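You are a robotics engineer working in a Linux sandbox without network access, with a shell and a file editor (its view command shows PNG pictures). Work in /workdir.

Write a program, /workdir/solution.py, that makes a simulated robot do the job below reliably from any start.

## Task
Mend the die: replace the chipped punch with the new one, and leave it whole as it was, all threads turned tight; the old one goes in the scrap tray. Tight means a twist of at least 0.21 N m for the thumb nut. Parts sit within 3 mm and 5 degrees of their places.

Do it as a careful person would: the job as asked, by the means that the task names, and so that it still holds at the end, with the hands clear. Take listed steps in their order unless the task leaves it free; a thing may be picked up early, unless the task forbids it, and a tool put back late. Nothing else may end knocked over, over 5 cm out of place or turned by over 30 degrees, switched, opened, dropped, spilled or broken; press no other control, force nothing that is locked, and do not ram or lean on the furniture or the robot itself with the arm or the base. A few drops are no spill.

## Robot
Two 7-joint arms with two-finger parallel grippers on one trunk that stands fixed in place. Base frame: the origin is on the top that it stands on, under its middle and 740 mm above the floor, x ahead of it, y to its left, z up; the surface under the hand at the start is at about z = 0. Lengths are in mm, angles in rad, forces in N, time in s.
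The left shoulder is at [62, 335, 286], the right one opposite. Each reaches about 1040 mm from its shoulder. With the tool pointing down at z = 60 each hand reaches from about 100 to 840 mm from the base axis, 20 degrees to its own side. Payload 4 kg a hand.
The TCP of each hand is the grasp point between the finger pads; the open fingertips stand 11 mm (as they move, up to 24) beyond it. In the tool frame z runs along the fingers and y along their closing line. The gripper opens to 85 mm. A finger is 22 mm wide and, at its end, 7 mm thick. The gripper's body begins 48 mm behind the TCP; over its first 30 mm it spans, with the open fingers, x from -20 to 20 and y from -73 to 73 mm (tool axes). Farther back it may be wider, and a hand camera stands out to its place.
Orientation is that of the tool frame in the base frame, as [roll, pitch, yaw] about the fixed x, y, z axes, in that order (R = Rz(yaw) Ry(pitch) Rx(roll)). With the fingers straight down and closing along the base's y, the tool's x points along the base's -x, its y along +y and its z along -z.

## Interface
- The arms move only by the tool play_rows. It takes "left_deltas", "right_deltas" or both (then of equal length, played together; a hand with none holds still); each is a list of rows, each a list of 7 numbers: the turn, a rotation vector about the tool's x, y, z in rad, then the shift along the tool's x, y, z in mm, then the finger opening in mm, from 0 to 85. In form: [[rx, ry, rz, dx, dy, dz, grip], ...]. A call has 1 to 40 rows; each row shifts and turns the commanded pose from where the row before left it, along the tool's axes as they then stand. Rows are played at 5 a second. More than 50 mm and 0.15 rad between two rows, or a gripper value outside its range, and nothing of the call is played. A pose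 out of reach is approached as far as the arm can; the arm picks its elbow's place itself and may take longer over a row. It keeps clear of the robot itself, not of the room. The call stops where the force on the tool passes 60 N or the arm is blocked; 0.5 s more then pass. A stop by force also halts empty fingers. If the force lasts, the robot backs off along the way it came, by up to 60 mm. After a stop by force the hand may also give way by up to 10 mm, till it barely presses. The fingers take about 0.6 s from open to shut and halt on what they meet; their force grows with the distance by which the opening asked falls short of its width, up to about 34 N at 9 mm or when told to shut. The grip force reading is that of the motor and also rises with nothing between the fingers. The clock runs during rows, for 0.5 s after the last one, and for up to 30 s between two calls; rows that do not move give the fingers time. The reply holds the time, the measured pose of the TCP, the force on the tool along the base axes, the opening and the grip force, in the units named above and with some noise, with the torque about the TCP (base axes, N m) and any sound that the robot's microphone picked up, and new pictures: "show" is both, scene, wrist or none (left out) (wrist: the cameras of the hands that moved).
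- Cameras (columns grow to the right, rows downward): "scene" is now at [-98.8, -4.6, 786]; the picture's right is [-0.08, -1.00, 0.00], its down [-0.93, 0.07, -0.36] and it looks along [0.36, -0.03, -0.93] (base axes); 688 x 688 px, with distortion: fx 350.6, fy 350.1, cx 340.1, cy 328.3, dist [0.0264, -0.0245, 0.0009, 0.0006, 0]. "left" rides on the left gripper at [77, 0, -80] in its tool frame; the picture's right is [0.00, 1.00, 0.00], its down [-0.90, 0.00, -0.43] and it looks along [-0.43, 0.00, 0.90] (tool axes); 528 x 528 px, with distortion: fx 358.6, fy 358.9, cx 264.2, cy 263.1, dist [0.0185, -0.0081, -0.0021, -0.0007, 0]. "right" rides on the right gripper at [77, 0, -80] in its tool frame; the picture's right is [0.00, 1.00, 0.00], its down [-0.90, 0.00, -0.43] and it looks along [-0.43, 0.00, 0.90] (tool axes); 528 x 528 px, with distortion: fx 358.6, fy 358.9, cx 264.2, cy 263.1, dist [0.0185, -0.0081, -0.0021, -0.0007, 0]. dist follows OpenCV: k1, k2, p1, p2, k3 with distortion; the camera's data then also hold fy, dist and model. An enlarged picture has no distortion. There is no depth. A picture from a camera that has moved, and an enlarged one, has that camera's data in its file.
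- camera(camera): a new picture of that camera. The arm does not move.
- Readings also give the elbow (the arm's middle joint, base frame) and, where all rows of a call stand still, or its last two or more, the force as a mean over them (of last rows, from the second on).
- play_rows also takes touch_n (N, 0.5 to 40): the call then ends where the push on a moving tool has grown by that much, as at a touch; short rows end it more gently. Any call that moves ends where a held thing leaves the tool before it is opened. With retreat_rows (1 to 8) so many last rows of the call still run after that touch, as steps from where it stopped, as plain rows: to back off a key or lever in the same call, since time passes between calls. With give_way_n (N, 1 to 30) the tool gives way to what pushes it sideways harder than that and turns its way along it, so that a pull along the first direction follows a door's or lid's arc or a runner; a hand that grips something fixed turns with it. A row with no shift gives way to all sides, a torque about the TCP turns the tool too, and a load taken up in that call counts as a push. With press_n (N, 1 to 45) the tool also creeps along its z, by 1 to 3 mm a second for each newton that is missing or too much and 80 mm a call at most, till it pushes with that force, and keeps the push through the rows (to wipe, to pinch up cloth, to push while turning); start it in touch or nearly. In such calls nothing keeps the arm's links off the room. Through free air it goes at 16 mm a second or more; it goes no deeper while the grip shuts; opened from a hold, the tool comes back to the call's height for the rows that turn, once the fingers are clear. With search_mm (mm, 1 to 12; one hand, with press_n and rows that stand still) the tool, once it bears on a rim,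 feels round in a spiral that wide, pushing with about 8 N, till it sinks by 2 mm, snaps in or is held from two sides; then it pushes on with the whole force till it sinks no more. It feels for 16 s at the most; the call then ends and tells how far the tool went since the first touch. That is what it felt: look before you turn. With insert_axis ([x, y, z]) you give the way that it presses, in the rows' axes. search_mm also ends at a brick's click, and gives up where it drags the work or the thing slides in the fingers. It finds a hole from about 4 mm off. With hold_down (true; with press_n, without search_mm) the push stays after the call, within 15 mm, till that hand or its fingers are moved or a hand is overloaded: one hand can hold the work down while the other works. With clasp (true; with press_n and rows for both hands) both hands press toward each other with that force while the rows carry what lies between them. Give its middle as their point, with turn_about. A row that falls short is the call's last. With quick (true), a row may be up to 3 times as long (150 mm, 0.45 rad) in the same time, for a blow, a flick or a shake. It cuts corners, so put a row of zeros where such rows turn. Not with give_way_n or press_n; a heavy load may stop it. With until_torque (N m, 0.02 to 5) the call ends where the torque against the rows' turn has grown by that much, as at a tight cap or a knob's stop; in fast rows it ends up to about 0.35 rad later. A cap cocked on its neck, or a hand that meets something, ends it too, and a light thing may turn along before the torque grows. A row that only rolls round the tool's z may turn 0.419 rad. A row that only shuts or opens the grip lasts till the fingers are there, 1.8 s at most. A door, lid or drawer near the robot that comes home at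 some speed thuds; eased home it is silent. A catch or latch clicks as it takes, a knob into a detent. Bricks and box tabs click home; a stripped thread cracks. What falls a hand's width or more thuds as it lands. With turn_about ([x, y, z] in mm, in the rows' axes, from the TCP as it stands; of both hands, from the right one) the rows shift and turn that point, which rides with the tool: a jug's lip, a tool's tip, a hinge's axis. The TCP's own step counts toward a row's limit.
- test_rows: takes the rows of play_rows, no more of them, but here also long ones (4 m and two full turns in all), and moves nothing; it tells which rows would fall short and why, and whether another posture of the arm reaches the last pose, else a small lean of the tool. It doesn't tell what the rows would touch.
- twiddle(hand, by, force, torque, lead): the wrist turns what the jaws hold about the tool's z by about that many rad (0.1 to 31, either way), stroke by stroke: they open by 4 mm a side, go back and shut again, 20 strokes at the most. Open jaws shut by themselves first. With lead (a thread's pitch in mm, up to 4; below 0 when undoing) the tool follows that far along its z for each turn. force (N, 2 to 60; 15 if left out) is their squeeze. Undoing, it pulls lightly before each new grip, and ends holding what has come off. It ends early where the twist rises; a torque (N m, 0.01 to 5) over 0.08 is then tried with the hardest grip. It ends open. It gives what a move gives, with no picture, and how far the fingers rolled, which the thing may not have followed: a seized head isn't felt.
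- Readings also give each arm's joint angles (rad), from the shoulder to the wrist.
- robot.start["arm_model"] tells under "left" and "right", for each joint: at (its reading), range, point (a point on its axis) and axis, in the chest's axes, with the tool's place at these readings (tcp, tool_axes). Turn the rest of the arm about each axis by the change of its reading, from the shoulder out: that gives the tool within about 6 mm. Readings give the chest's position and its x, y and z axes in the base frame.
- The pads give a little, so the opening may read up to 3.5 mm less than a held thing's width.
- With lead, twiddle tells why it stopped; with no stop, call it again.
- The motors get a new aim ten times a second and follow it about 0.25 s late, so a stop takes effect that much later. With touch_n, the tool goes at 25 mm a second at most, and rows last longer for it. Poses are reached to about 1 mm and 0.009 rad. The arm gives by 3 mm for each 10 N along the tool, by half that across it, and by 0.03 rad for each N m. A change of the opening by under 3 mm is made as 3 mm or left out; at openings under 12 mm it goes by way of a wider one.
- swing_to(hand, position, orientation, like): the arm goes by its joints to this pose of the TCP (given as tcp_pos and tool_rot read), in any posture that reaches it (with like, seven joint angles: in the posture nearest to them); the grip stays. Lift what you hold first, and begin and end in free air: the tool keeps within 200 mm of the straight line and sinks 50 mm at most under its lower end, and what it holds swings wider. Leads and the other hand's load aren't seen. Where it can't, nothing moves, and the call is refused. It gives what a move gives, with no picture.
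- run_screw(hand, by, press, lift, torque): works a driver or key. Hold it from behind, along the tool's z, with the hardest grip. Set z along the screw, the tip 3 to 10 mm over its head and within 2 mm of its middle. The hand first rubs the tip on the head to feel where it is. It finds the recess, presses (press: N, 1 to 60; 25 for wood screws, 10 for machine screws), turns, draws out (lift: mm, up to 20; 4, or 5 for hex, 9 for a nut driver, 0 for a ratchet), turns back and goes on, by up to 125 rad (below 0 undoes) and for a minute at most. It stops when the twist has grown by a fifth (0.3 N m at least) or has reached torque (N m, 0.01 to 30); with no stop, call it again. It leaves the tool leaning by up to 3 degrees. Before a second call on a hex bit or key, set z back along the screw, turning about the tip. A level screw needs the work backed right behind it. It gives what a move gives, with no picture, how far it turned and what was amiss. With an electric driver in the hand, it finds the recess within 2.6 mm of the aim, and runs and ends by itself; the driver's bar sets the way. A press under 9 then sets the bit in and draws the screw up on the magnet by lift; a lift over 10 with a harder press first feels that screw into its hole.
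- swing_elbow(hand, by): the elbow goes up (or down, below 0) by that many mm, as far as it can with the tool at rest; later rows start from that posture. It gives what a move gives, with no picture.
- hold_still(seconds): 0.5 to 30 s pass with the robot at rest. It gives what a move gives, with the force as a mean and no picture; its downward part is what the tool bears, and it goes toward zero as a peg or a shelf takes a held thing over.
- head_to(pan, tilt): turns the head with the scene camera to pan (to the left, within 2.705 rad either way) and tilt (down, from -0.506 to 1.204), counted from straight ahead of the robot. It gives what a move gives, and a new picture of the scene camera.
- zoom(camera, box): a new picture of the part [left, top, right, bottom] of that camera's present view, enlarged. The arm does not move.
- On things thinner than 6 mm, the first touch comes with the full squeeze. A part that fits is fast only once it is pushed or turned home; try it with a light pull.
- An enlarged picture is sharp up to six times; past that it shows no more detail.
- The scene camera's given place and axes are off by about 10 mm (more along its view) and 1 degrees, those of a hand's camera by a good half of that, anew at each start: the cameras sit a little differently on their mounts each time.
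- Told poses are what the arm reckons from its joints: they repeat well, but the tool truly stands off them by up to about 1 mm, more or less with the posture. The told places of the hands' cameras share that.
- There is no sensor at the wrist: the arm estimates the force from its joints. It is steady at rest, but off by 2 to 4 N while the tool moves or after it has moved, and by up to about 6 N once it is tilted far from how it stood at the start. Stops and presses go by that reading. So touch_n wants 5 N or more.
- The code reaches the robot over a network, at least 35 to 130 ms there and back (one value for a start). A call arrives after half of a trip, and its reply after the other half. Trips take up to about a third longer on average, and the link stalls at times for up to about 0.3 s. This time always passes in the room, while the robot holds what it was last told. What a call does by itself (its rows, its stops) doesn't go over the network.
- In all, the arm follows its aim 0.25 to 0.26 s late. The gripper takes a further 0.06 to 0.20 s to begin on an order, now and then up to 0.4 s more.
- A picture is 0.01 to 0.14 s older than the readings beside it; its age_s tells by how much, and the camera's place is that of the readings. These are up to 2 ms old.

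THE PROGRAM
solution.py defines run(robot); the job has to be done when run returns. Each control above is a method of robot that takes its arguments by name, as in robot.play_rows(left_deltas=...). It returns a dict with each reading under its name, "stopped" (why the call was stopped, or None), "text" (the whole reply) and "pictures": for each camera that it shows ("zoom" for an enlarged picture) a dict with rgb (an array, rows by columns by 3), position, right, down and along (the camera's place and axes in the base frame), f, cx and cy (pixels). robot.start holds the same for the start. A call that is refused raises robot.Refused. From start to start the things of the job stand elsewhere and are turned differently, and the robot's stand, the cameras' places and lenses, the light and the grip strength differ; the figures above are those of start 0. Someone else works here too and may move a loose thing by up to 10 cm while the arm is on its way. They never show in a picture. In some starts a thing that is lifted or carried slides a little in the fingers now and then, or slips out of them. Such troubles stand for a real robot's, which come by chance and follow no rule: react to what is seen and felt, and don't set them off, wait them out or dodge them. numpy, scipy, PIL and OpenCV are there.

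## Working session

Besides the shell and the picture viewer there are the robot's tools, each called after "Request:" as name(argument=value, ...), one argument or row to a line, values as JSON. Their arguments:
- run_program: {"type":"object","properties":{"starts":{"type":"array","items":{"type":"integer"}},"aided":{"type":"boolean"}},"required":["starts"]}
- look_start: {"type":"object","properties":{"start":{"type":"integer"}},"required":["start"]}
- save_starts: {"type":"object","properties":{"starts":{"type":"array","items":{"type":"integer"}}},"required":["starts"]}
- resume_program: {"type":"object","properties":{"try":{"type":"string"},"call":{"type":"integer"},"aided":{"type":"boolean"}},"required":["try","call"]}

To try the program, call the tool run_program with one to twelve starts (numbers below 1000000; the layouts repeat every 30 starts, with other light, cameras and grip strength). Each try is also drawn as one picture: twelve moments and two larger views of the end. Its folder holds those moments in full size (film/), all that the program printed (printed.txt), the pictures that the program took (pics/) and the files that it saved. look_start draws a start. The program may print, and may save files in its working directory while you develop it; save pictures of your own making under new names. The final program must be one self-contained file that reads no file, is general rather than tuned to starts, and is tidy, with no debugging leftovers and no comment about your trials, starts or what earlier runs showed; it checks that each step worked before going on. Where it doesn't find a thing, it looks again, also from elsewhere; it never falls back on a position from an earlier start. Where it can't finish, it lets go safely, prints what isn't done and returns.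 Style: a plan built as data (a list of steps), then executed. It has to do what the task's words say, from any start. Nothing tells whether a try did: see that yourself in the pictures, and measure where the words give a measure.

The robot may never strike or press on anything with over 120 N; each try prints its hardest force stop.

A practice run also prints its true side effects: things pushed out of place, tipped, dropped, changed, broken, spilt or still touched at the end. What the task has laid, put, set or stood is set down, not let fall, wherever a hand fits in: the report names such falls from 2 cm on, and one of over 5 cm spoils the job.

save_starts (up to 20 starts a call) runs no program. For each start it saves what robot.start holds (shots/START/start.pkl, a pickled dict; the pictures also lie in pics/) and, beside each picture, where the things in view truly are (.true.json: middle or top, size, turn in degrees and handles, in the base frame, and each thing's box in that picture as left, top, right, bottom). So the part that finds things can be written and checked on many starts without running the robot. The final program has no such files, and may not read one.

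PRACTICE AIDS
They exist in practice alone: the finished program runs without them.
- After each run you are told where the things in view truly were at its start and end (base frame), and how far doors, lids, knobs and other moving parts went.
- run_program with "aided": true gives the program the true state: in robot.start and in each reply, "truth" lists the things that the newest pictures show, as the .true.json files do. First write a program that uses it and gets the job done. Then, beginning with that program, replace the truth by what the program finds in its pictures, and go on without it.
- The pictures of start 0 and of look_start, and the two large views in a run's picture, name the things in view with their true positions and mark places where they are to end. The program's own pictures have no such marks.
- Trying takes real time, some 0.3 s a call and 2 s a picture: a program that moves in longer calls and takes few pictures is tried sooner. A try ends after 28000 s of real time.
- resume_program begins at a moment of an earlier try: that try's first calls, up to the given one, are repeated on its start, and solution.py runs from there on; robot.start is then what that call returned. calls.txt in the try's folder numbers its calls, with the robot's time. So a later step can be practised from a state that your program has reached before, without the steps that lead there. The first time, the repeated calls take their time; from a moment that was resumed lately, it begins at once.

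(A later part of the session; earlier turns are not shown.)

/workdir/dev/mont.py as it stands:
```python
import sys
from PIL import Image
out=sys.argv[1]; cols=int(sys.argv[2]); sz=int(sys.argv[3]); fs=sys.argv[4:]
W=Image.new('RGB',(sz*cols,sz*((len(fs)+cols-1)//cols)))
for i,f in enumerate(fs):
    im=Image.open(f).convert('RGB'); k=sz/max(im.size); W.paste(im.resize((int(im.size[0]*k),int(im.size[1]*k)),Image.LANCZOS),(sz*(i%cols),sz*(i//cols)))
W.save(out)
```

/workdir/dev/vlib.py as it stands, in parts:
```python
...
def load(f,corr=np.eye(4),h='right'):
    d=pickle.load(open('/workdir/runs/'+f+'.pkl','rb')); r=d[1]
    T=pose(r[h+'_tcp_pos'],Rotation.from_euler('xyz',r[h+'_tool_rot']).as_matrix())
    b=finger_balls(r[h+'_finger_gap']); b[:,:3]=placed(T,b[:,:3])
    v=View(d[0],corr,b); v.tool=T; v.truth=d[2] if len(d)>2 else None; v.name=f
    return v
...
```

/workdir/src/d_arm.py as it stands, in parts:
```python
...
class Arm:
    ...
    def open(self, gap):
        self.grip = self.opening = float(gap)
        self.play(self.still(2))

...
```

View /workdir/start0/pics/000_scene.png

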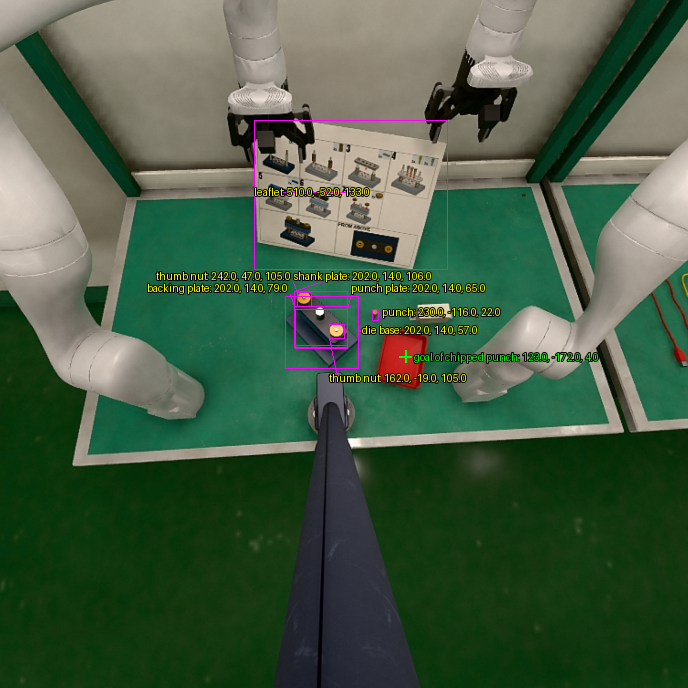

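View /workdir/rect0.png

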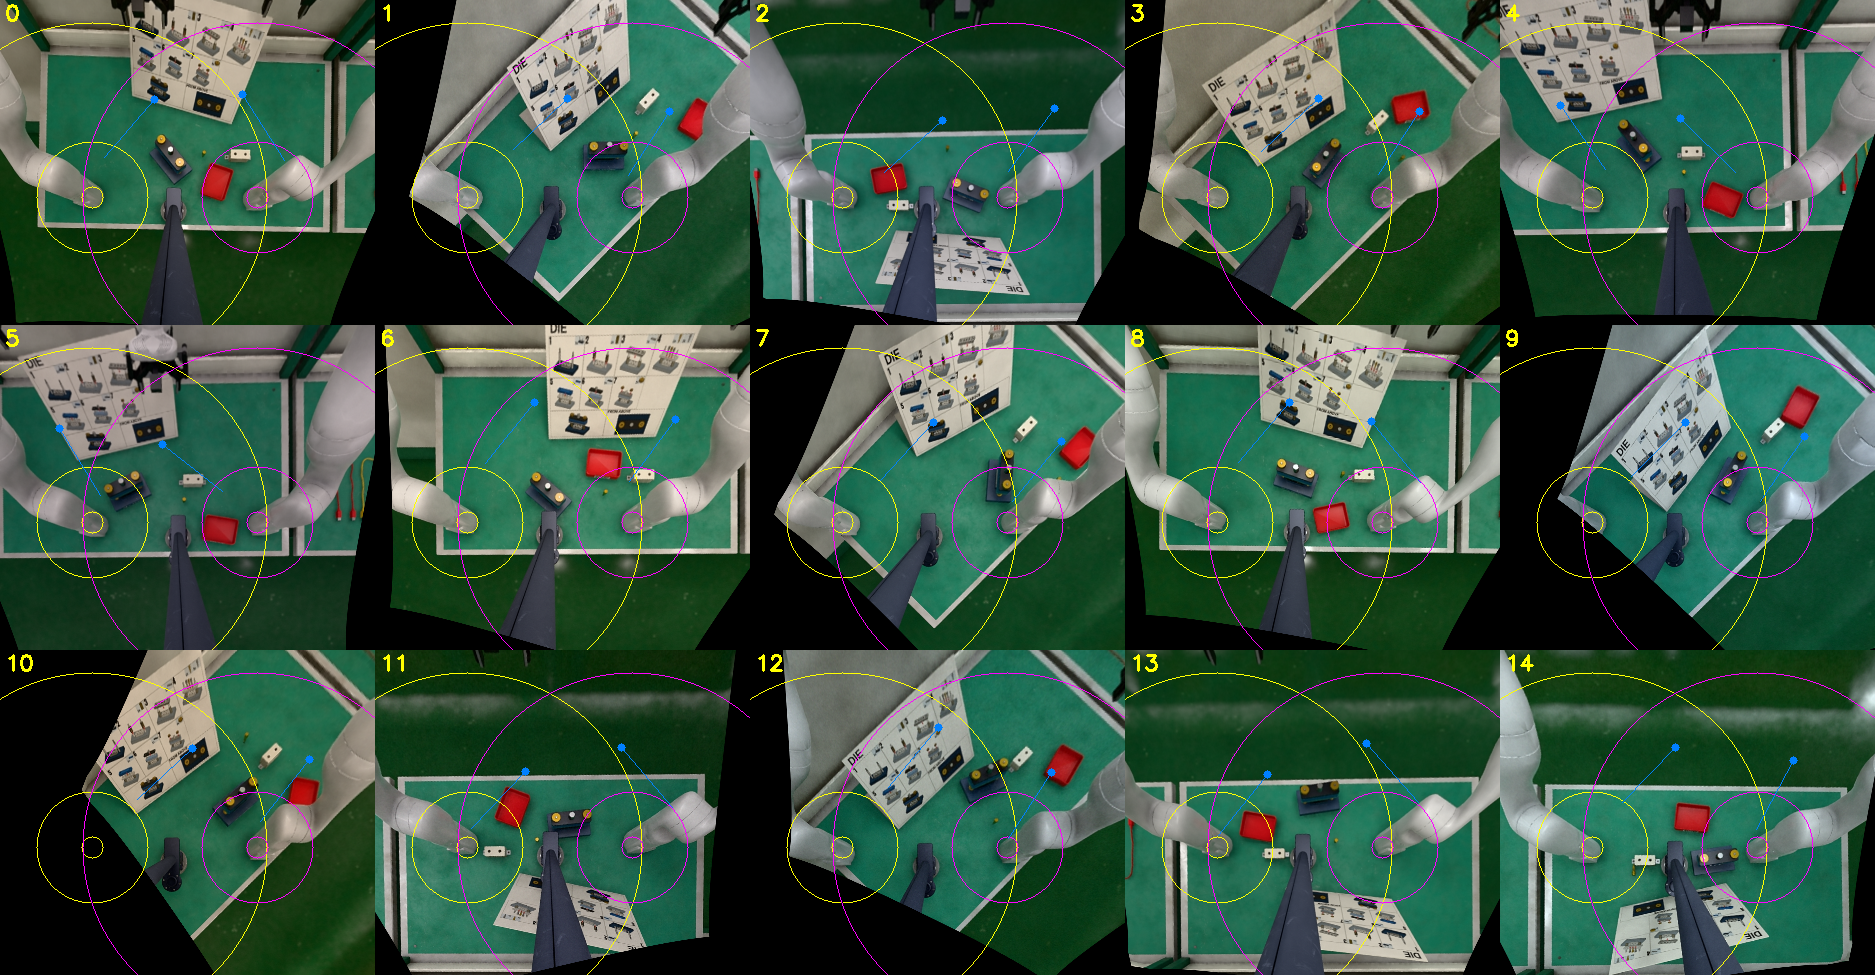

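View /workdir/rect15.png

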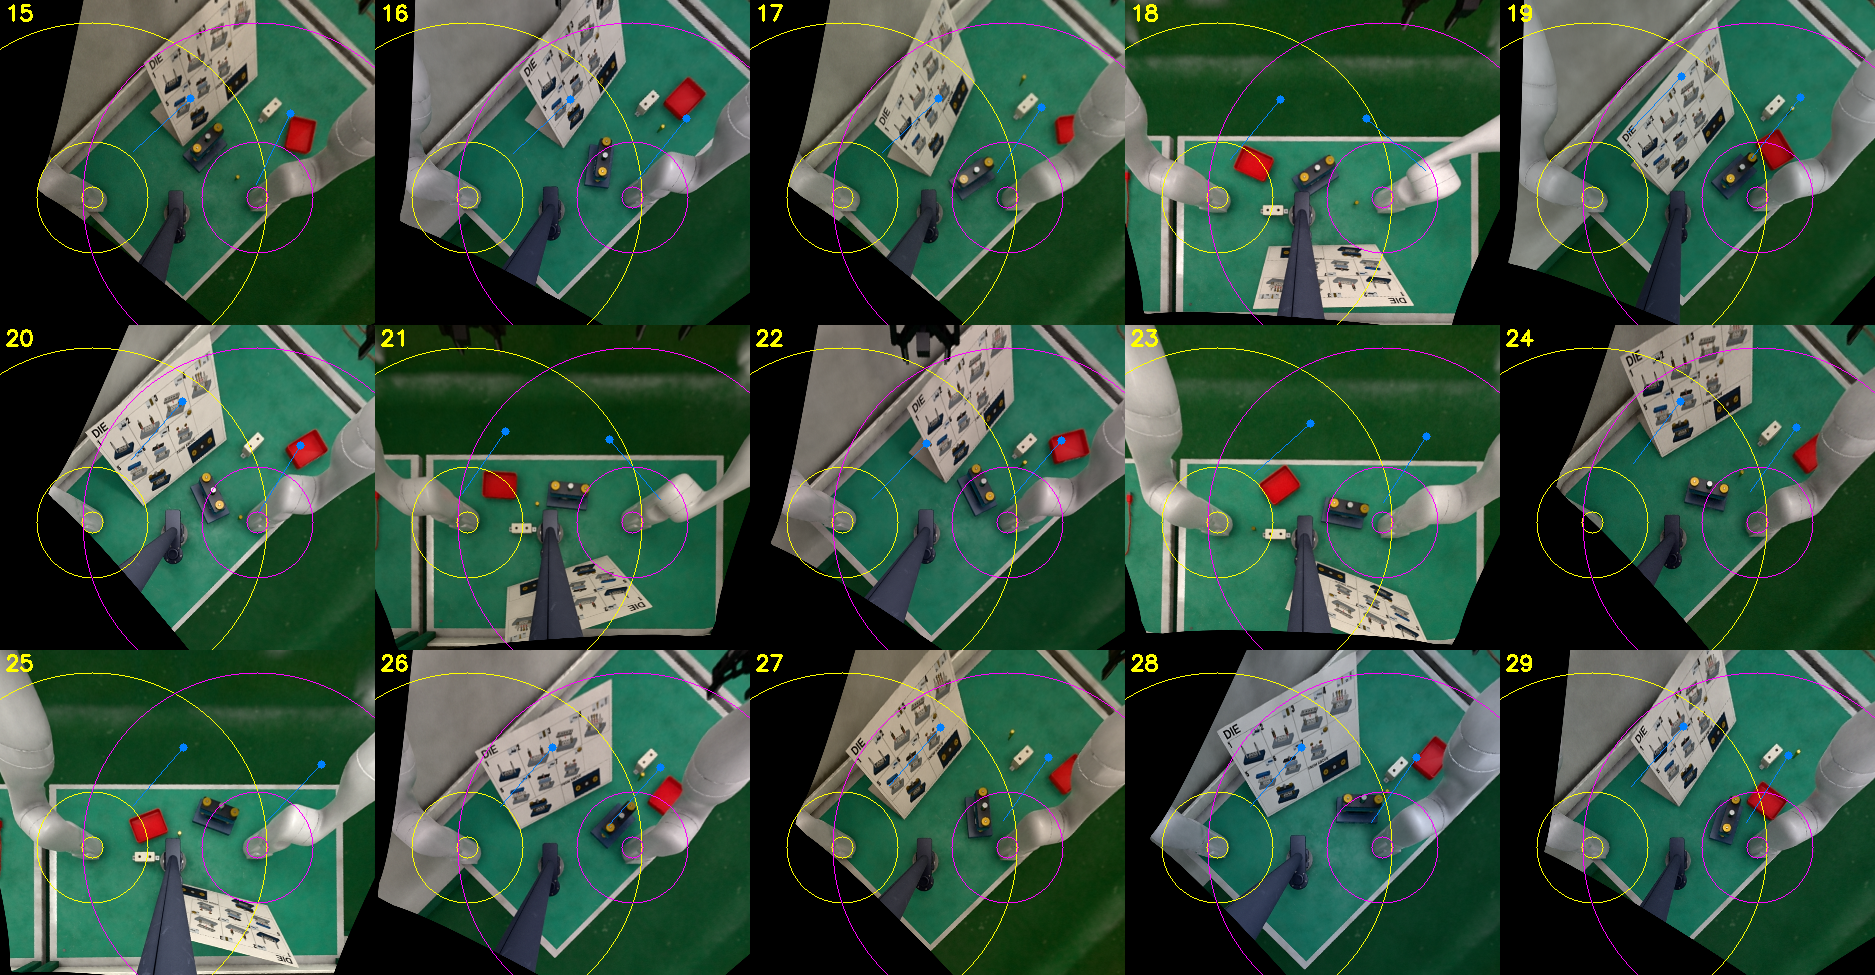

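```bash
cd /workdir; python3 - <<'E'
import json,numpy as np
for s in range(30):
    T={}
    for c in('scene','left','right'):
        for t in json.load(open(f'shots/{s}/pics/000_{c}.true.json'))['things']: T.setdefault(t['name'],t)
    o='%2d'%s
    for n in('die base','punch','scrap tray','leaflet'):
        t=T.get(n)
        if t: 
            p=t.get('centre',t.get('top')); o+=' | %s %4d %4d %3d y%4d t%s'%(n[:5],*p,t['yaw'],t.get('tilt',''))
        else: o+=' | %s -'%n
    print(o, [n for n in T if n not in('die base','punch','scrap tray','leaflet','punch plate','backing plate','shank plate','thumb nut')])
E
cat runs/010_start30/printed.txt | cut -c1-220 | tail -70
```

```text
 0 | die b  202   14  57 y-140 t0 | punch  230 -116  22 y 126 t0 | scrap  123 -172   4 y -17 t | leafl  510  -52 133 y-104 t0 []
 1 | die b  207 -202  57 y -90 t0 | punch  284 -321  22 y-177 t0 | scrap  344 -570   4 y -32 t | leafl  448  -91 133 y -49 t0 []
 2 | die b   62 -154  57 y  67 t0 | punch  238  -82  22 y-140 t0 | scrap  127  150   4 y 100 t | leaflet - []
 3 | die b  179  -96  57 y -38 t0 | punch  201 -396  22 y-140 t0 | scrap  407 -435   4 y -78 t | leafl  373   45 133 y -57 t0 []
 4 | die b  250  141  57 y-141 t0 | punch  152  -29  22 y -41 t0 | scrap   50 -175   4 y-113 t | leafl  503  275 133 y -78 t0 ['die spring']
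 5 | die b  190  197  57 y -65 t0 | punch  149  -24  22 y 157 t0 | scrap   35 -167   4 y-100 t | leafl  463  223 133 y -77 t0 []
 6 | die b  153    3  57 y-131 t0 | punch  163 -212  22 y  81 t0 | scrap  278 -211   4 y -96 t | leafl  482 -206 133 y -89 t0 []
 7 | die b  219 -276  57 y  -4 t0 | punch - | scrap  341 -588   4 y -43 t | leafl  508  -89 133 y -62 t0 ['die spring']
 8 | die b  212    5  57 y-108 t0 | punch  230 -176  22 y  70 t0 | scrap   63 -135   4 y 103 t | leafl  493  -80 133 y-104 t0 []
 9 | die b  224 -207  57 y -27 t0 | punch  145 -333  22 y  30 t0 | scrap  509 -480   4 y -27 t | leafl  329  -11 133 y -37 t0 ['die spring']
10 | die b  231 -240  57 y -49 t0 | punch  483 -276  22 y 105 t0 | scrap  259 -501   4 y -11 t | leafl  396   46 133 y -53 t0 ['die spring']
11 | die b  124  -71  57 y  96 t0 | punch   62   50  22 y-178 t0 | scrap  188  144   4 y 159 t | leaflet - []
12 | die b  326 -227  57 y -67 t0 | punch  171 -267  22 y -69 t0 | scrap  390 -541   4 y -31 t | leafl  367   23 133 y -46 t0 ['die spring']
13 | die b  231  -60  57 y  98 t0 | punch   66 -126  22 y -57 t0 | scrap  129  176   4 y  79 t | leaflet - ['die spring']
14 | die b   21 -149  57 y  98 t0 | punch  -14  156   6 y -55 t83 | scrap  185  -70   4 y -96 t | leaflet - []
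15 | die b  258 -113  57 y -45 t0 | punch  142 -237  22 y-178 t0 | scrap  317 -496   4 y -12 t | leafl  491 -110 133 y -47 t0 []
16 | die b  174 -187  57 y  -8 t0 | punch  312 -421  22 y 166 t0 | scrap  434 -520   4 y -44 t | leafl  478  -94 133 y -36 t0 []
17 | die b  136 -165  57 y -56 t0 | punch  511 -358  22 y-105 t0 | scrap  327 -562   4 y -84 t | leafl  380   -3 133 y -25 t0 []
18 | die b  151  -51  57 y 124 t0 | punch   49 -206  22 y 138 t0 | scrap  203  188   4 y  66 t | leaflet - []
19 | die b  149 -222  57 y -46 t0 | punch  397 -436  22 y  76 t0 | scrap  252 -383   4 y  31 t | leafl  302  -18 133 y -40 t0 []
20 | die b  135 -138  57 y  25 t0 | punch   62 -250  22 y  21 t0 | scrap  330 -515   4 y -59 t | leafl  322   19 133 y -52 t0 []
21 | die b  150  -70  57 y  84 t0 | punch  112   49  22 y -27 t0 | scrap  192  198   4 y  87 t | leaflet - []
22 | die b  166 -193  57 y  27 t0 | punch  270 -366  22 y  37 t0 | scrap  346 -547   4 y -75 t | leafl  428 -129 133 y -39 t0 []
23 | die b  107 -149  57 y  80 t0 | punch   39  192  22 y -33 t0 | scrap  211   98   4 y 127 t | leaflet - []
24 | die b  175 -128  57 y-103 t0 | punch  253 -259  22 y  50 t0 | scrap  341 -549   4 y -51 t | leafl  518  -79 133 y -58 t0 []
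25 | die b  181 -169  57 y  69 t0 | punch  109  -26  22 y -57 t0 | scrap  145   96   4 y 111 t | leaflet - []
26 | die b  163 -246  57 y -44 t0 | punch  350 -353  22 y  49 t0 | scrap  277 -462   4 y -39 t | leafl  334  -14 133 y -62 t0 []
27 | die b  184 -208  57 y   6 t0 | punch  501 -328  22 y 127 t0 | scrap  356 -568   4 y -49 t | leafl  396   32 133 y -39 t0 []
28 | die b  193 -224  57 y -92 t0 | punch  252 -331  22 y -17 t0 | scrap  388 -518   4 y -40 t | leafl  359  -11 133 y -61 t0 []
29 | die b  155 -193  57 y -18 t0 | punch  419 -470  22 y 114 t0 | scrap  238 -357   4 y  52 t | leafl  452  -41 133 y -34 t0 []
    [('die base', 202.0, 13.0, 57.0, -140.0, 0), ('thumb nut', 329.0, -200.0, 8.0, -139.0, 0), ('thumb nut', 162.0, -20.0, 108.0, -48.0, 0)]
fwd5 t454.7 p 162.3 -19.4 131.9 F -1.9 -0.7 0.5 Tz -0.15 g 30.0 38.5  
    [('die base', 202.0, 13.0, 57.0, -140.0, 0), ('thumb nut', 329.0, -200.0, 8.0, -139.0, 0), ('thumb nut', 162.0, -20.0, 107.0, -32.0, 0)]
fwd6 t469.5 p 162.4 -19.1 131 F -2.3 -0.1 0.4 Tz 0.08 g 29.1 36.7  
    [('die base', 202.0, 13.0, 57.0, -140.0, 0), ('thumb nut', 329.0, -200.0, 8.0, -139.0, 0), ('thumb nut', 162.0, -20.0, 106.0, -17.0, 0)]
fwd7 t481.2 p 162.1 -19.6 130.5 F -0.8 0.4 0.3 Tz -0.17 g 28.8 35.1 stopped in row 12 (right hand): the torque grew by the amount asked; the co 
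    [('die base', 202.0, 13.0, 57.0, -140.0, 0), ('thumb nut', 329.0, -200.0, 8.0, -139.0, 0), ('thumb nut', 162.0, -20.0, 105.0, -120.0, 0)]
ce: 35.1
right_joint angles: [1.033, 0.337, -0.271, 2.138, 0.14, 0.691, 0.96]
right_elbow: [135.1, -215.1, 682.9]
right joints allow a turn about the tool's z of: [5.061, -3.316]
chest position: [-0.0, 0.0, 285.8]
chest axes: [[1.0, 0.0, 0.0], [0.0, 1.0, 0.0], [0.0, 0.0, 1.0]]
head pan, tilt: [-0.41, 1.147]
stopped in row 12 (right hand): the torque grew by the amount asked; the commanded pose is now the measured one
regrip t484 p 162.1 -20 130.6 F -1.7 -1.4 0.6 Tz 0.01 g 29.1 43.8  
tight0.3 t485.1 p 162.2 -20 130.6 F 0.4 0.1 0.3 Tz -0.23 g 29.1 43.4 stopped in row 3 (right hand): the torque grew by the amount asked; the com 
turned -0.029999999999999805 
stopped in row 3 (right hand): the torque grew by the amount asked; the commanded pose is now the measured one
    [('die base', 202.0, 13.0, 57.0, -140.0, 0), ('thumb nut', 329.0, -200.0, 8.0, -139.0, 0), ('thumb nut', 162.0, -20.0, 105.0, -122.0, 0)]
regrip t487.8 p 162.3 -20 130.8 F 1.2 0.2 -0.7 Tz 0.01 g 29.1 43.4  
tight0.4 t489 p 162.4 -20 130.7 F -0.1 -0.6 0.4 Tz -0.13 g 29.1 42.9 stopped in row 3 (right hand): the torque grew by the amount asked; the com 
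turned -0.05500000000000016 
stopped in row 3 (right hand): the torque grew by the amount asked; the commanded pose is now the measured one
    [('die base', 202.0, 13.0, 57.0, -140.0, 0), ('thumb nut', 329.0, -200.0, 8.0, -139.0, 0), ('thumb nut', 162.0, -20.0, 105.0, -125.0, 0)]
shut t498.3 p 329.2 -198.8 25.2 F 0.3 -1.3 2.2 Tz 0.03 g 30.0 37.3  
    [('thumb nut', 241.0, 47.0, 142.0, -139.0, 0), ('thumb nut', 162.0, -20.0, 105.0, -125.0, 0)]
[0.405, 0.75, -1.178, 1.798, 0.764, 1.141, 2.677]
nut on t506.1 p 241.9 47 130.5 F 0.5 0 1 Tz 0.09 g 30.0 37.8 stopped in row 7 (right hand): the force on the tool changed by as much as  
    [('thumb nut', 242.0, 46.0, 113.0, -100.0, 0), ('thumb nut', 162.0, -20.0, 105.0, -125.0, 0)]
fwd0 t512.9 p 241.7 46.6 129.1 F 3.3 -2.5 -0.1 Tz 0.02 g 30.0 37.5  
    [('die base', 202.0, 13.0, 57.0, -140.0, 0), ('thumb nut', 242.0, 46.0, 112.0, -84.0, 0), ('thumb nut', 162.0, -20.0, 105.0, -125.0, 0)]
fwd1 t531.6 p 241.7 47.1 127.7 F 3.6 -2 0.4 Tz 0.11 g 29.1 36.5  
    [('die base', 202.0, 13.0, 57.0, -140.0, 0), ('thumb nut', 242.0, 46.0, 111.0, -68.0, 0), ('thumb nut', 162.0, -20.0, 105.0, -125.0, 0)]
fwd2 t548.7 p 241.7 47 127.1 F 3.2 -1.9 -0.3 Tz 0.01 g 30.0 38.6  
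    [('die base', 202.0, 13.0, 57.0, -140.0, 0), ('thumb nut', 242.0, 46.0, 109.0, -52.0, 0), ('thumb nut', 162.0, -20.0, 105.0, -125.0, 0)]
fwd3 t564.6 p 241.7 46.7 126.2 F 1.8 -2.7 0.1 Tz 0.09 g 29.1 37.1  
    [('die base', 202.0, 13.0, 57.0, -140.0, 0), ('thumb nut', 242.0, 47.0, 108.0, -37.0, 0), ('thumb nut', 162.0, -20.0, 105.0, -125.0, 0)]
fwd4 t580.3 p 241.5 47.2 124.7 F 1.8 -1.8 -1 Tz 0.13 g 30.0 36.6  
    [('die base', 202.0, 13.0, 57.0, -140.0, 0), ('thumb nut', 242.0, 47.0, 107.0, -21.0, 0), ('thumb nut', 162.0, -20.0, 105.0, -125.0, 0)]
fwd5 t595.1 p 241.7 47.1 123.6 F 2.2 -4.3 0.4 Tz 0.07 g 29.1 37.3  
    [('die base', 202.0, 13.0, 57.0, -140.0, 0), ('thumb nut', 242.0, 47.0, 106.0, -7.0, 0), ('thumb nut', 162.0, -20.0, 105.0, -125.0, 0)]
fwd6 t606.5 p 240.6 47.9 123.3 F 0.8 -0.9 -1.9 Tz -0.27 g 28.8 34.4 stopped in row 12 (right hand): the torque grew by the amount asked; the co 
    [('die base', 202.0, 13.0, 57.0, -140.0, 0), ('thumb nut', 242.0, 47.0, 105.0, -113.0, 0), ('thumb nut', 162.0, -20.0, 105.0, -125.0, 0)]
: 34.4
right_joint angles: [0.702, 0.579, -0.611, 1.855, 0.431, 0.845, 0.946]
right_elbow: [238.2, -188.0, 640.0]
right joints allow a turn about the tool's z of: [5.236, -2.793]
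chest position: [-0.0, 0.0, 285.8]
chest axes: [[1.0, 0.0, 0.0], [0.0, 1.0, 0.0], [0.0, 0.0, 1.0]]
head pan, tilt: [-0.41, 1.147]
stopped in row 12 (right hand): the torque grew by the amount asked; the commanded pose is now the measured one
regrip t609.1 p 240 47.4 123.8 F -0.6 -3.4 0.4 Tz -0.09 g 29.1 44.4  
tight0.3 t610.2 p 240.1 47.5 123.7 F 0.3 -2.9 -0.1 Tz -0.24 g 28.8 43.8 stopped in row 3 (right hand): the torque grew by the amount asked; the com 
turned -0.040000000000000036 
stopped in row 3 (right hand): the torque grew by the amount asked; the commanded pose is now the measured one
    [('die base', 202.0, 13.0, 57.0, -140.0, 0), ('thumb nut', 242.0, 47.0, 105.0, -116.0, 0), ('thumb nut', 162.0, -20.0, 105.0, -125.0, 0)]
regrip t613 p 240.8 46.8 124.2 F 1.2 -1.5 0.5 Tz 0.03 g 29.1 43.6  
tight0.4 t616.2 p 240.4 46.9 124.1 F 1 -0.6 -0.1 Tz -0.02 g 29.1 43.9 stopped in row 7 (right hand): the torque grew by the amount asked; the com 
turned -0.16199999999999992 
stopped in row 7 (right hand): the torque grew by the amount asked; the commanded pose is now the measured one
    [('die base', 202.0, 13.0, 57.0, -140.0, 0), ('thumb nut', 242.0, 47.0, 105.0, -124.0, 0), ('thumb nut', 162.0, -20.0, 105.0, -125.0, 0)]
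regrip t619.1 p 241.2 46.8 123.8 F 0.9 -1.4 -0.6 Tz 0.15 g 29.1 43.9  
tight0.6 t626.4 p 240.3 46.9 123.7 F 0.1 0.8 -0.1 Tz 0.36 g 29.6 43.6  
turned -0.5899999999999999 
    [('die base', 202.0, 13.0, 57.0, -140.0, 0), ('thumb nut', 242.0, 47.0, 105.0, -127.0, 0), ('thumb nut', 162.0, -20.0, 105.0, -125.0, 0)]
regrip t630.4 p 241 46.7 125.2 F 2.5 -2.4 2.7 Tz 0.06 g 29.6 44.3  
tight0.9 t635.8 p 240.2 47 124.3 F 0.2 -1.4 1.3 Tz 0.42 g 29.6 43.6  
turned 5.691 
    [('die base', 202.0, 13.0, 57.0, -140.0, 0), ('thumb nut', 242.0, 47.0, 105.0, -128.0, 0), ('thumb nut', 162.0, -20.0, 105.0, -125.0, 0)]
```

```bash
cd /workdir; python3 - <<'E'
import json,numpy as np
for s in (4,7,9,10,12,13):
    for c in('scene','left','right'):
        for t in json.load(open(f'shots/{s}/pics/000_{c}.true.json'))['things']:
            if t['name'] in('die spring','die base'): print(s,c,t)
E
python3 - <<'E'
import pickle
d=pickle.load(open('/workdir/runs/010_start30/new_over.pkl','rb'))
for t in d[2]: print(t)
print(d[1]['text'])
print(list(d[0].keys()))
E
cat /workdir/runs/010_start30/calls.txt | sed -n '60,90p' | cut -c1-200; python3 dev/mont.py m.png 3 528 runs/010_start30/{new_over,back_over,back_in,shank_over,nut0_over,nut0_on}.png
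```

```text
4 scene {'name': 'die base', 'centre': [250.0, 141.0, 57.0], 'size': [160.0, 96.0, 114.0], 'yaw': -141.0, 'tilt': 0, 'foot_top_z': [0.0, 115.0], 'box': [232, 268, 313, 353]}
4 scene {'name': 'die spring', 'centre': [290.0, 174.0, 40.0], 'size': [21.0, 20.0, 40.0], 'yaw': -141.0, 'tilt': 0, 'foot_top_z': [20.0, 60.0]}
4 scene {'name': 'die spring', 'centre': [209.0, 109.0, 40.0], 'size': [21.0, 20.0, 40.0], 'yaw': -141.0, 'tilt': 0, 'foot_top_z': [20.0, 60.0], 'box': [283, 323, 292, 330]}
4 left {'name': 'die base', 'centre': [250.0, 141.0, 57.0], 'size': [160.0, 96.0, 114.0], 'yaw': -141.0, 'tilt': 0, 'foot_top_z': [0.0, 115.0], 'box': [-4, -6, 49, 86]}
4 left {'name': 'die spring', 'centre': [290.0, 174.0, 40.0], 'size': [21.0, 20.0, 40.0], 'yaw': -141.0, 'tilt': 0, 'foot_top_z': [20.0, 60.0], 'box': [-4, 27, -2, 39]}
4 left {'name': 'die spring', 'centre': [209.0, 109.0, 40.0], 'size': [21.0, 20.0, 40.0], 'yaw': -141.0, 'tilt': 0, 'foot_top_z': [20.0, 60.0]}
4 right {'name': 'die base', 'centre': [250.0, 141.0, 57.0], 'size': [160.0, 96.0, 114.0], 'yaw': -141.0, 'tilt': 0, 'foot_top_z': [0.0, 115.0], 'box': [365, -6, 491, 131]}
4 right {'name': 'die spring', 'centre': [290.0, 174.0, 40.0], 'size': [21.0, 20.0, 40.0], 'yaw': -141.0, 'tilt': 0, 'foot_top_z': [20.0, 60.0], 'box': [472, 66, 481, 83]}
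4 right {'name': 'die spring', 'centre': [209.0, 109.0, 40.0], 'size': [21.0, 20.0, 40.0], 'yaw': -141.0, 'tilt': 0, 'foot_top_z': [20.0, 60.0]}
7 scene {'name': 'die base', 'centre': [219.0, -276.0, 57.0], 'size': [160.0, 96.0, 114.0], 'yaw': -4.0, 'tilt': 0, 'foot_top_z': [0.0, 115.0], 'box': [283, 288, 350, 357]}
7 scene {'name': 'die spring', 'centre': [271.0, -280.0, 40.0], 'size': [21.0, 20.0, 40.0], 'yaw': -4.0, 'tilt': 0, 'foot_top_z': [20.0, 60.0]}
7 left {'name': 'die base', 'centre': [219.0, -276.0, 57.0], 'size': [160.0, 96.0, 114.0], 'yaw': -4.0, 'tilt': 0, 'foot_top_z': [0.0, 115.0], 'box': [-4, -6, 60, 2]}
7 left {'name': 'die spring', 'centre': [271.0, -280.0, 40.0], 'size': [21.0, 20.0, 40.0], 'yaw': -4.0, 'tilt': 0, 'foot_top_z': [20.0, 60.0]}
7 right {'name': 'die base', 'centre': [219.0, -276.0, 57.0], 'size': [160.0, 96.0, 114.0], 'yaw': -4.0, 'tilt': 0, 'foot_top_z': [0.0, 115.0], 'box': [466, -6, 532, 83]}
7 right {'name': 'die spring', 'centre': [271.0, -280.0, 40.0], 'size': [21.0, 20.0, 40.0], 'yaw': -4.0, 'tilt': 0, 'foot_top_z': [20.0, 60.0], 'box': [519, 38, 532, 61]}
9 scene {'name': 'die base', 'centre': [224.0, -207.0, 57.0], 'size': [160.0, 96.0, 114.0], 'yaw': -27.0, 'tilt': 0, 'foot_top_z': [0.0, 115.0], 'box': [269, 354, 322, 435]}
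9 scene {'name': 'die spring', 'centre': [178.0, -183.0, 40.0], 'size': [21.0, 20.0, 40.0], 'yaw': -27.0, 'tilt': 0, 'foot_top_z': [20.0, 60.0], 'box': [294, 414, 303, 419]}
9 left {'name': 'die base', 'centre': [224.0, -207.0, 57.0], 'size': [160.0, 96.0, 114.0], 'yaw': -27.0, 'tilt': 0, 'foot_top_z': [0.0, 115.0], 'box': [84, -6, 140, 21]}
9 left {'name': 'die spring', 'centre': [178.0, -183.0, 40.0], 'size': [21.0, 20.0, 40.0], 'yaw': -27.0, 'tilt': 0, 'foot_top_z': [20.0, 60.0]}
9 right {'name': 'die base', 'centre': [224.0, -207.0, 57.0], 'size': [160.0, 96.0, 114.0], 'yaw': -27.0, 'tilt': 0, 'foot_top_z': [0.0, 115.0], 'box': [481, -6, 532, 74]}
9 right {'name': 'die spring', 'centre': [178.0, -183.0, 40.0], 'size': [21.0, 20.0, 40.0], 'yaw': -27.0, 'tilt': 0, 'foot_top_z': [20.0, 60.0]}
10 scene {'name': 'die base', 'centre': [231.0, -240.0, 57.0], 'size': [160.0, 96.0, 114.0], 'yaw': -49.0, 'tilt': 0, 'foot_top_z': [0.0, 115.0], 'box': [243, 388, 285, 465]}
10 scene {'name': 'die spring', 'centre': [265.0, -279.0, 40.0], 'size': [21.0, 20.0, 40.0], 'yaw': -49.0, 'tilt': 0, 'foot_top_z': [20.0, 60.0]}
10 left {'name': 'die base', 'centre': [231.0, -240.0, 57.0], 'size': [160.0, 96.0, 114.0], 'yaw': -49.0, 'tilt': 0, 'foot_top_z': [0.0, 115.0], 'box': [46, -6, 104, 25]}
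10 left {'name': 'die spring', 'centre': [265.0, -279.0, 40.0], 'size': [21.0, 20.0, 40.0], 'yaw': -49.0, 'tilt': 0, 'foot_top_z': [20.0, 60.0]}
10 right {'name': 'die base', 'centre': [231.0, -240.0, 57.0], 'size': [160.0, 96.0, 114.0], 'yaw': -49.0, 'tilt': 0, 'foot_top_z': [0.0, 115.0], 'box': [458, -6, 532, 80]}
10 right {'name': 'die spring', 'centre': [265.0, -279.0, 40.0], 'size': [21.0, 20.0, 40.0], 'yaw': -49.0, 'tilt': 0, 'foot_top_z': [20.0, 60.0], 'box': [505, 9, 524, 33]}
12 scene {'name': 'die base', 'centre': [326.0, -227.0, 57.0], 'size': [160.0, 96.0, 114.0], 'yaw': -67.0, 'tilt': 0, 'foot_top_z': [0.0, 115.0], 'box': [305, 338, 374, 411]}
12 scene {'name': 'die spring', 'centre': [347.0, -275.0, 40.0], 'size': [21.0, 20.0, 40.0], 'yaw': -67.0, 'tilt': 0, 'foot_top_z': [20.0, 60.0]}
12 left {'name': 'die base', 'centre': [326.0, -227.0, 57.0], 'size': [160.0, 96.0, 114.0], 'yaw': -67.0, 'tilt': 0, 'foot_top_z': [0.0, 115.0]}
12 left {'name': 'die spring', 'centre': [347.0, -275.0, 40.0], 'size': [21.0, 20.0, 40.0], 'yaw': -67.0, 'tilt': 0, 'foot_top_z': [20.0, 60.0]}
12 right {'name': 'die base', 'centre': [326.0, -227.0, 57.0], 'size': [160.0, 96.0, 114.0], 'yaw': -67.0, 'tilt': 0, 'foot_top_z': [0.0, 115.0], 'box': [435, 84, 531, 207]}
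12 right {'name': 'die spring', 'centre': [347.0, -275.0, 40.0], 'size': [21.0, 20.0, 40.0], 'yaw': -67.0, 'tilt': 0, 'foot_top_z': [20.0, 60.0], 'box': [468, 149, 482, 172]}
13 scene {'name': 'die base', 'centre': [231.0, -60.0, 57.0], 'size': [160.0, 96.0, 114.0], 'yaw': 98.0, 'tilt': 0, 'foot_top_z': [0.0, 115.0], 'box': [309, 285, 381, 337]}
13 scene {'name': 'die spring', 'centre': [224.0, -9.0, 40.0], 'size': [21.0, 20.0, 40.0], 'yaw': 98.0, 'tilt': 0, 'foot_top_z': [20.0, 60.0]}
13 left {'name': 'die base', 'centre': [231.0, -60.0, 57.0], 'size': [160.0, 96.0, 114.0], 'yaw': 98.0, 'tilt': 0, 'foot_top_z': [0.0, 115.0], 'box': [-4, -6, 187, 97]}
13 left {'name': 'die spring', 'centre': [224.0, -9.0, 40.0], 'size': [21.0, 20.0, 40.0], 'yaw': 98.0, 'tilt': 0, 'foot_top_z': [20.0, 60.0], 'box': [152, 22, 157, 39]}
13 right {'name': 'die base', 'centre': [231.0, -60.0, 57.0], 'size': [160.0, 96.0, 114.0], 'yaw': 98.0, 'tilt': 0, 'foot_top_z': [0.0, 115.0]}
13 right {'name': 'die spring', 'centre': [224.0, -9.0, 40.0], 'size': [21.0, 20.0, 40.0], 'yaw': 98.0, 'tilt': 0, 'foot_top_z': [20.0, 60.0]}
{'name': 'die base', 'centre': [202.0, 13.0, 57.0], 'size': [160.0, 96.0, 114.0], 'yaw': -140.0, 'tilt': 0, 'foot_top_z': [0.0, 115.0]}
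{'name': 'die spring', 'centre': [242.0, 47.0, 40.0], 'size': [21.0, 20.0, 40.0], 'yaw': -140.0, 'tilt': 0, 'foot_top_z': [20.0, 60.0]}
{'name': 'die spring', 'centre': [162.0, -20.0, 40.0], 'size': [21.0, 20.0, 40.0], 'yaw': -140.0, 'tilt': 0, 'foot_top_z': [20.0, 60.0]}
{'name': 'punch plate', 'centre': [202.0, 13.0, 65.0], 'size': [136.0, 44.0, 10.0], 'yaw': -140.0, 'tilt': 0, 'foot_top_z': [60.0, 70.0]}
{'name': 'pilot pin', 'centre': [219.0, 27.0, 62.0], 'size': [14.0, 14.0, 44.0], 'yaw': -140.0, 'tilt': 0, 'foot_top_z': [40.0, 84.0]}
{'name': 'pilot pin', 'centre': [185.0, -1.0, 62.0], 'size': [14.0, 14.0, 44.0], 'yaw': -140.0, 'tilt': 0, 'foot_top_z': [40.0, 84.0]}
{'name': 'punch', 'centre': [203.0, 14.0, 101.0], 'size': [14.0, 14.0, 44.0], 'yaw': 125.0, 'tilt': 1, 'foot_top_z': [78.0, 123.0]}
{'name': 'backing plate', 'centre': [152.0, 150.0, 9.0], 'size': [136.0, 44.0, 18.0], 'yaw': -140.0, 'tilt': 0, 'foot_top_z': [0.0, 18.0]}
{'name': 'shank plate', 'centre': [302.0, 189.0, 18.0], 'size': [136.0, 44.0, 36.0], 'yaw': -140.0, 'tilt': 0, 'foot_top_z': [0.0, 36.0]}
{'name': 'thumb nut', 'centre': [329.0, -200.0, 8.0], 'size': [30.0, 30.0, 15.0], 'yaw': -139.0, 'tilt': 0, 'foot_top_z': [0.0, 15.0]}
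{'name': 'thumb nut', 'centre': [330.0, -131.0, 8.0], 'size': [30.0, 30.0, 15.0], 'yaw': -155.0, 'tilt': 0, 'foot_top_z': [0.0, 15.0]}
{'name': 'chipped punch', 'centre': [300.0, -71.0, 22.0], 'size': [14.0, 14.0, 44.0], 'yaw': -140.0, 'tilt': 0, 'foot_top_z': [0.0, 44.0]}
{'name': 'scrap tray', 'top': [123.0, -172.0, 4.0], 'size': [120.0, 90.0], 'yaw': -17.0}
{'name': 'scrap tray', 'centre': [123.0, -172.0, 13.0], 'size': [130.0, 100.0, 26.0], 'yaw': -17.0, 'tilt': 0, 'foot_top_z': [0.0, 26.0]}
{'name': 'leaflet', 'centre': [510.0, -52.0, 133.0], 'size': [420.0, 193.0, 265.0], 'yaw': -104.0, 'tilt': 0, 'foot_top_z': [0.0, 265.0]}
t: 289.4
left_tcp_pos: [329.5, 480.2, 330.0]
left_tool_rot: [-3.141, 0.0, 3.141]
left_contact_force: [1.6, 0.9, 0.8]
left_ft_torque: [-0.35, 0.26, -0.02]
left_finger_gap: 85.2
left_grip_force: 0.0
left_joint angles: [-1.733, 0.471, -1.747, 1.756, 0.466, 1.485, 3.061]
left_elbow: [17.0, 511.0, 664.1]
right_tcp_pos: [202.8, 14.1, 134.7]
right_tool_rot: [-3.142, -0.002, -2.45]
right_contact_force: [-0.3, -0.5, 0.1]
right_ft_torque: [-0.17, -0.05, 0.14]
right_finger_gap: 14.0
right_grip_force: 43.9
right_joint angles: [0.831, 0.435, -0.457, 1.993, 0.269, 0.773, 2.389]
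right_elbow: [182.0, -205.0, 669.1]
right joints allow a turn about the tool's z of: [6.283, -1.571]
chest position: [-0.0, 0.0, 285.8]
chest axes: [[1.0, 0.0, 0.0], [0.0, 1.0, 0.0], [0.0, 0.0, 1.0]]
head pan, tilt: [-0.41, 1.147]
['position', 'right', 'down', 'along', 'f', 'cx', 'cy', 'age_s', 'rgb']
60 213.2 s play_rows
61 215.4 s play_rows
62 216.5 s play_rows
63 218.6 s play_rows
64 219.3 s play_rows
65 219.4 s zoom
66 220.7 s play_rows
67 221.6 s camera
68 225.7 s play_rows
69 227.9 s play_rows
70 230.9 s swing_elbow
71 231.9 s play_rows
72 234.0 s play_rows
73 235.2 s play_rows
74 236.6 s play_rows
75 238.6 s play_rows
76 239.9 s play_rows
77 240.0 s camera
78 241.6 s play_rows
79 241.7 s camera
80 242.8 s play_rows
81 242.9 s camera
82 244.0 s play_rows
83 244.1 s camera
84 245.4 s play_rows
85 247.2 s play_rows
86 248.0 s play_rows
87 250.7 s play_rows
88 251.9 s play_rows
89 253.7 s play_rows
90 255.3 s play_rows
```

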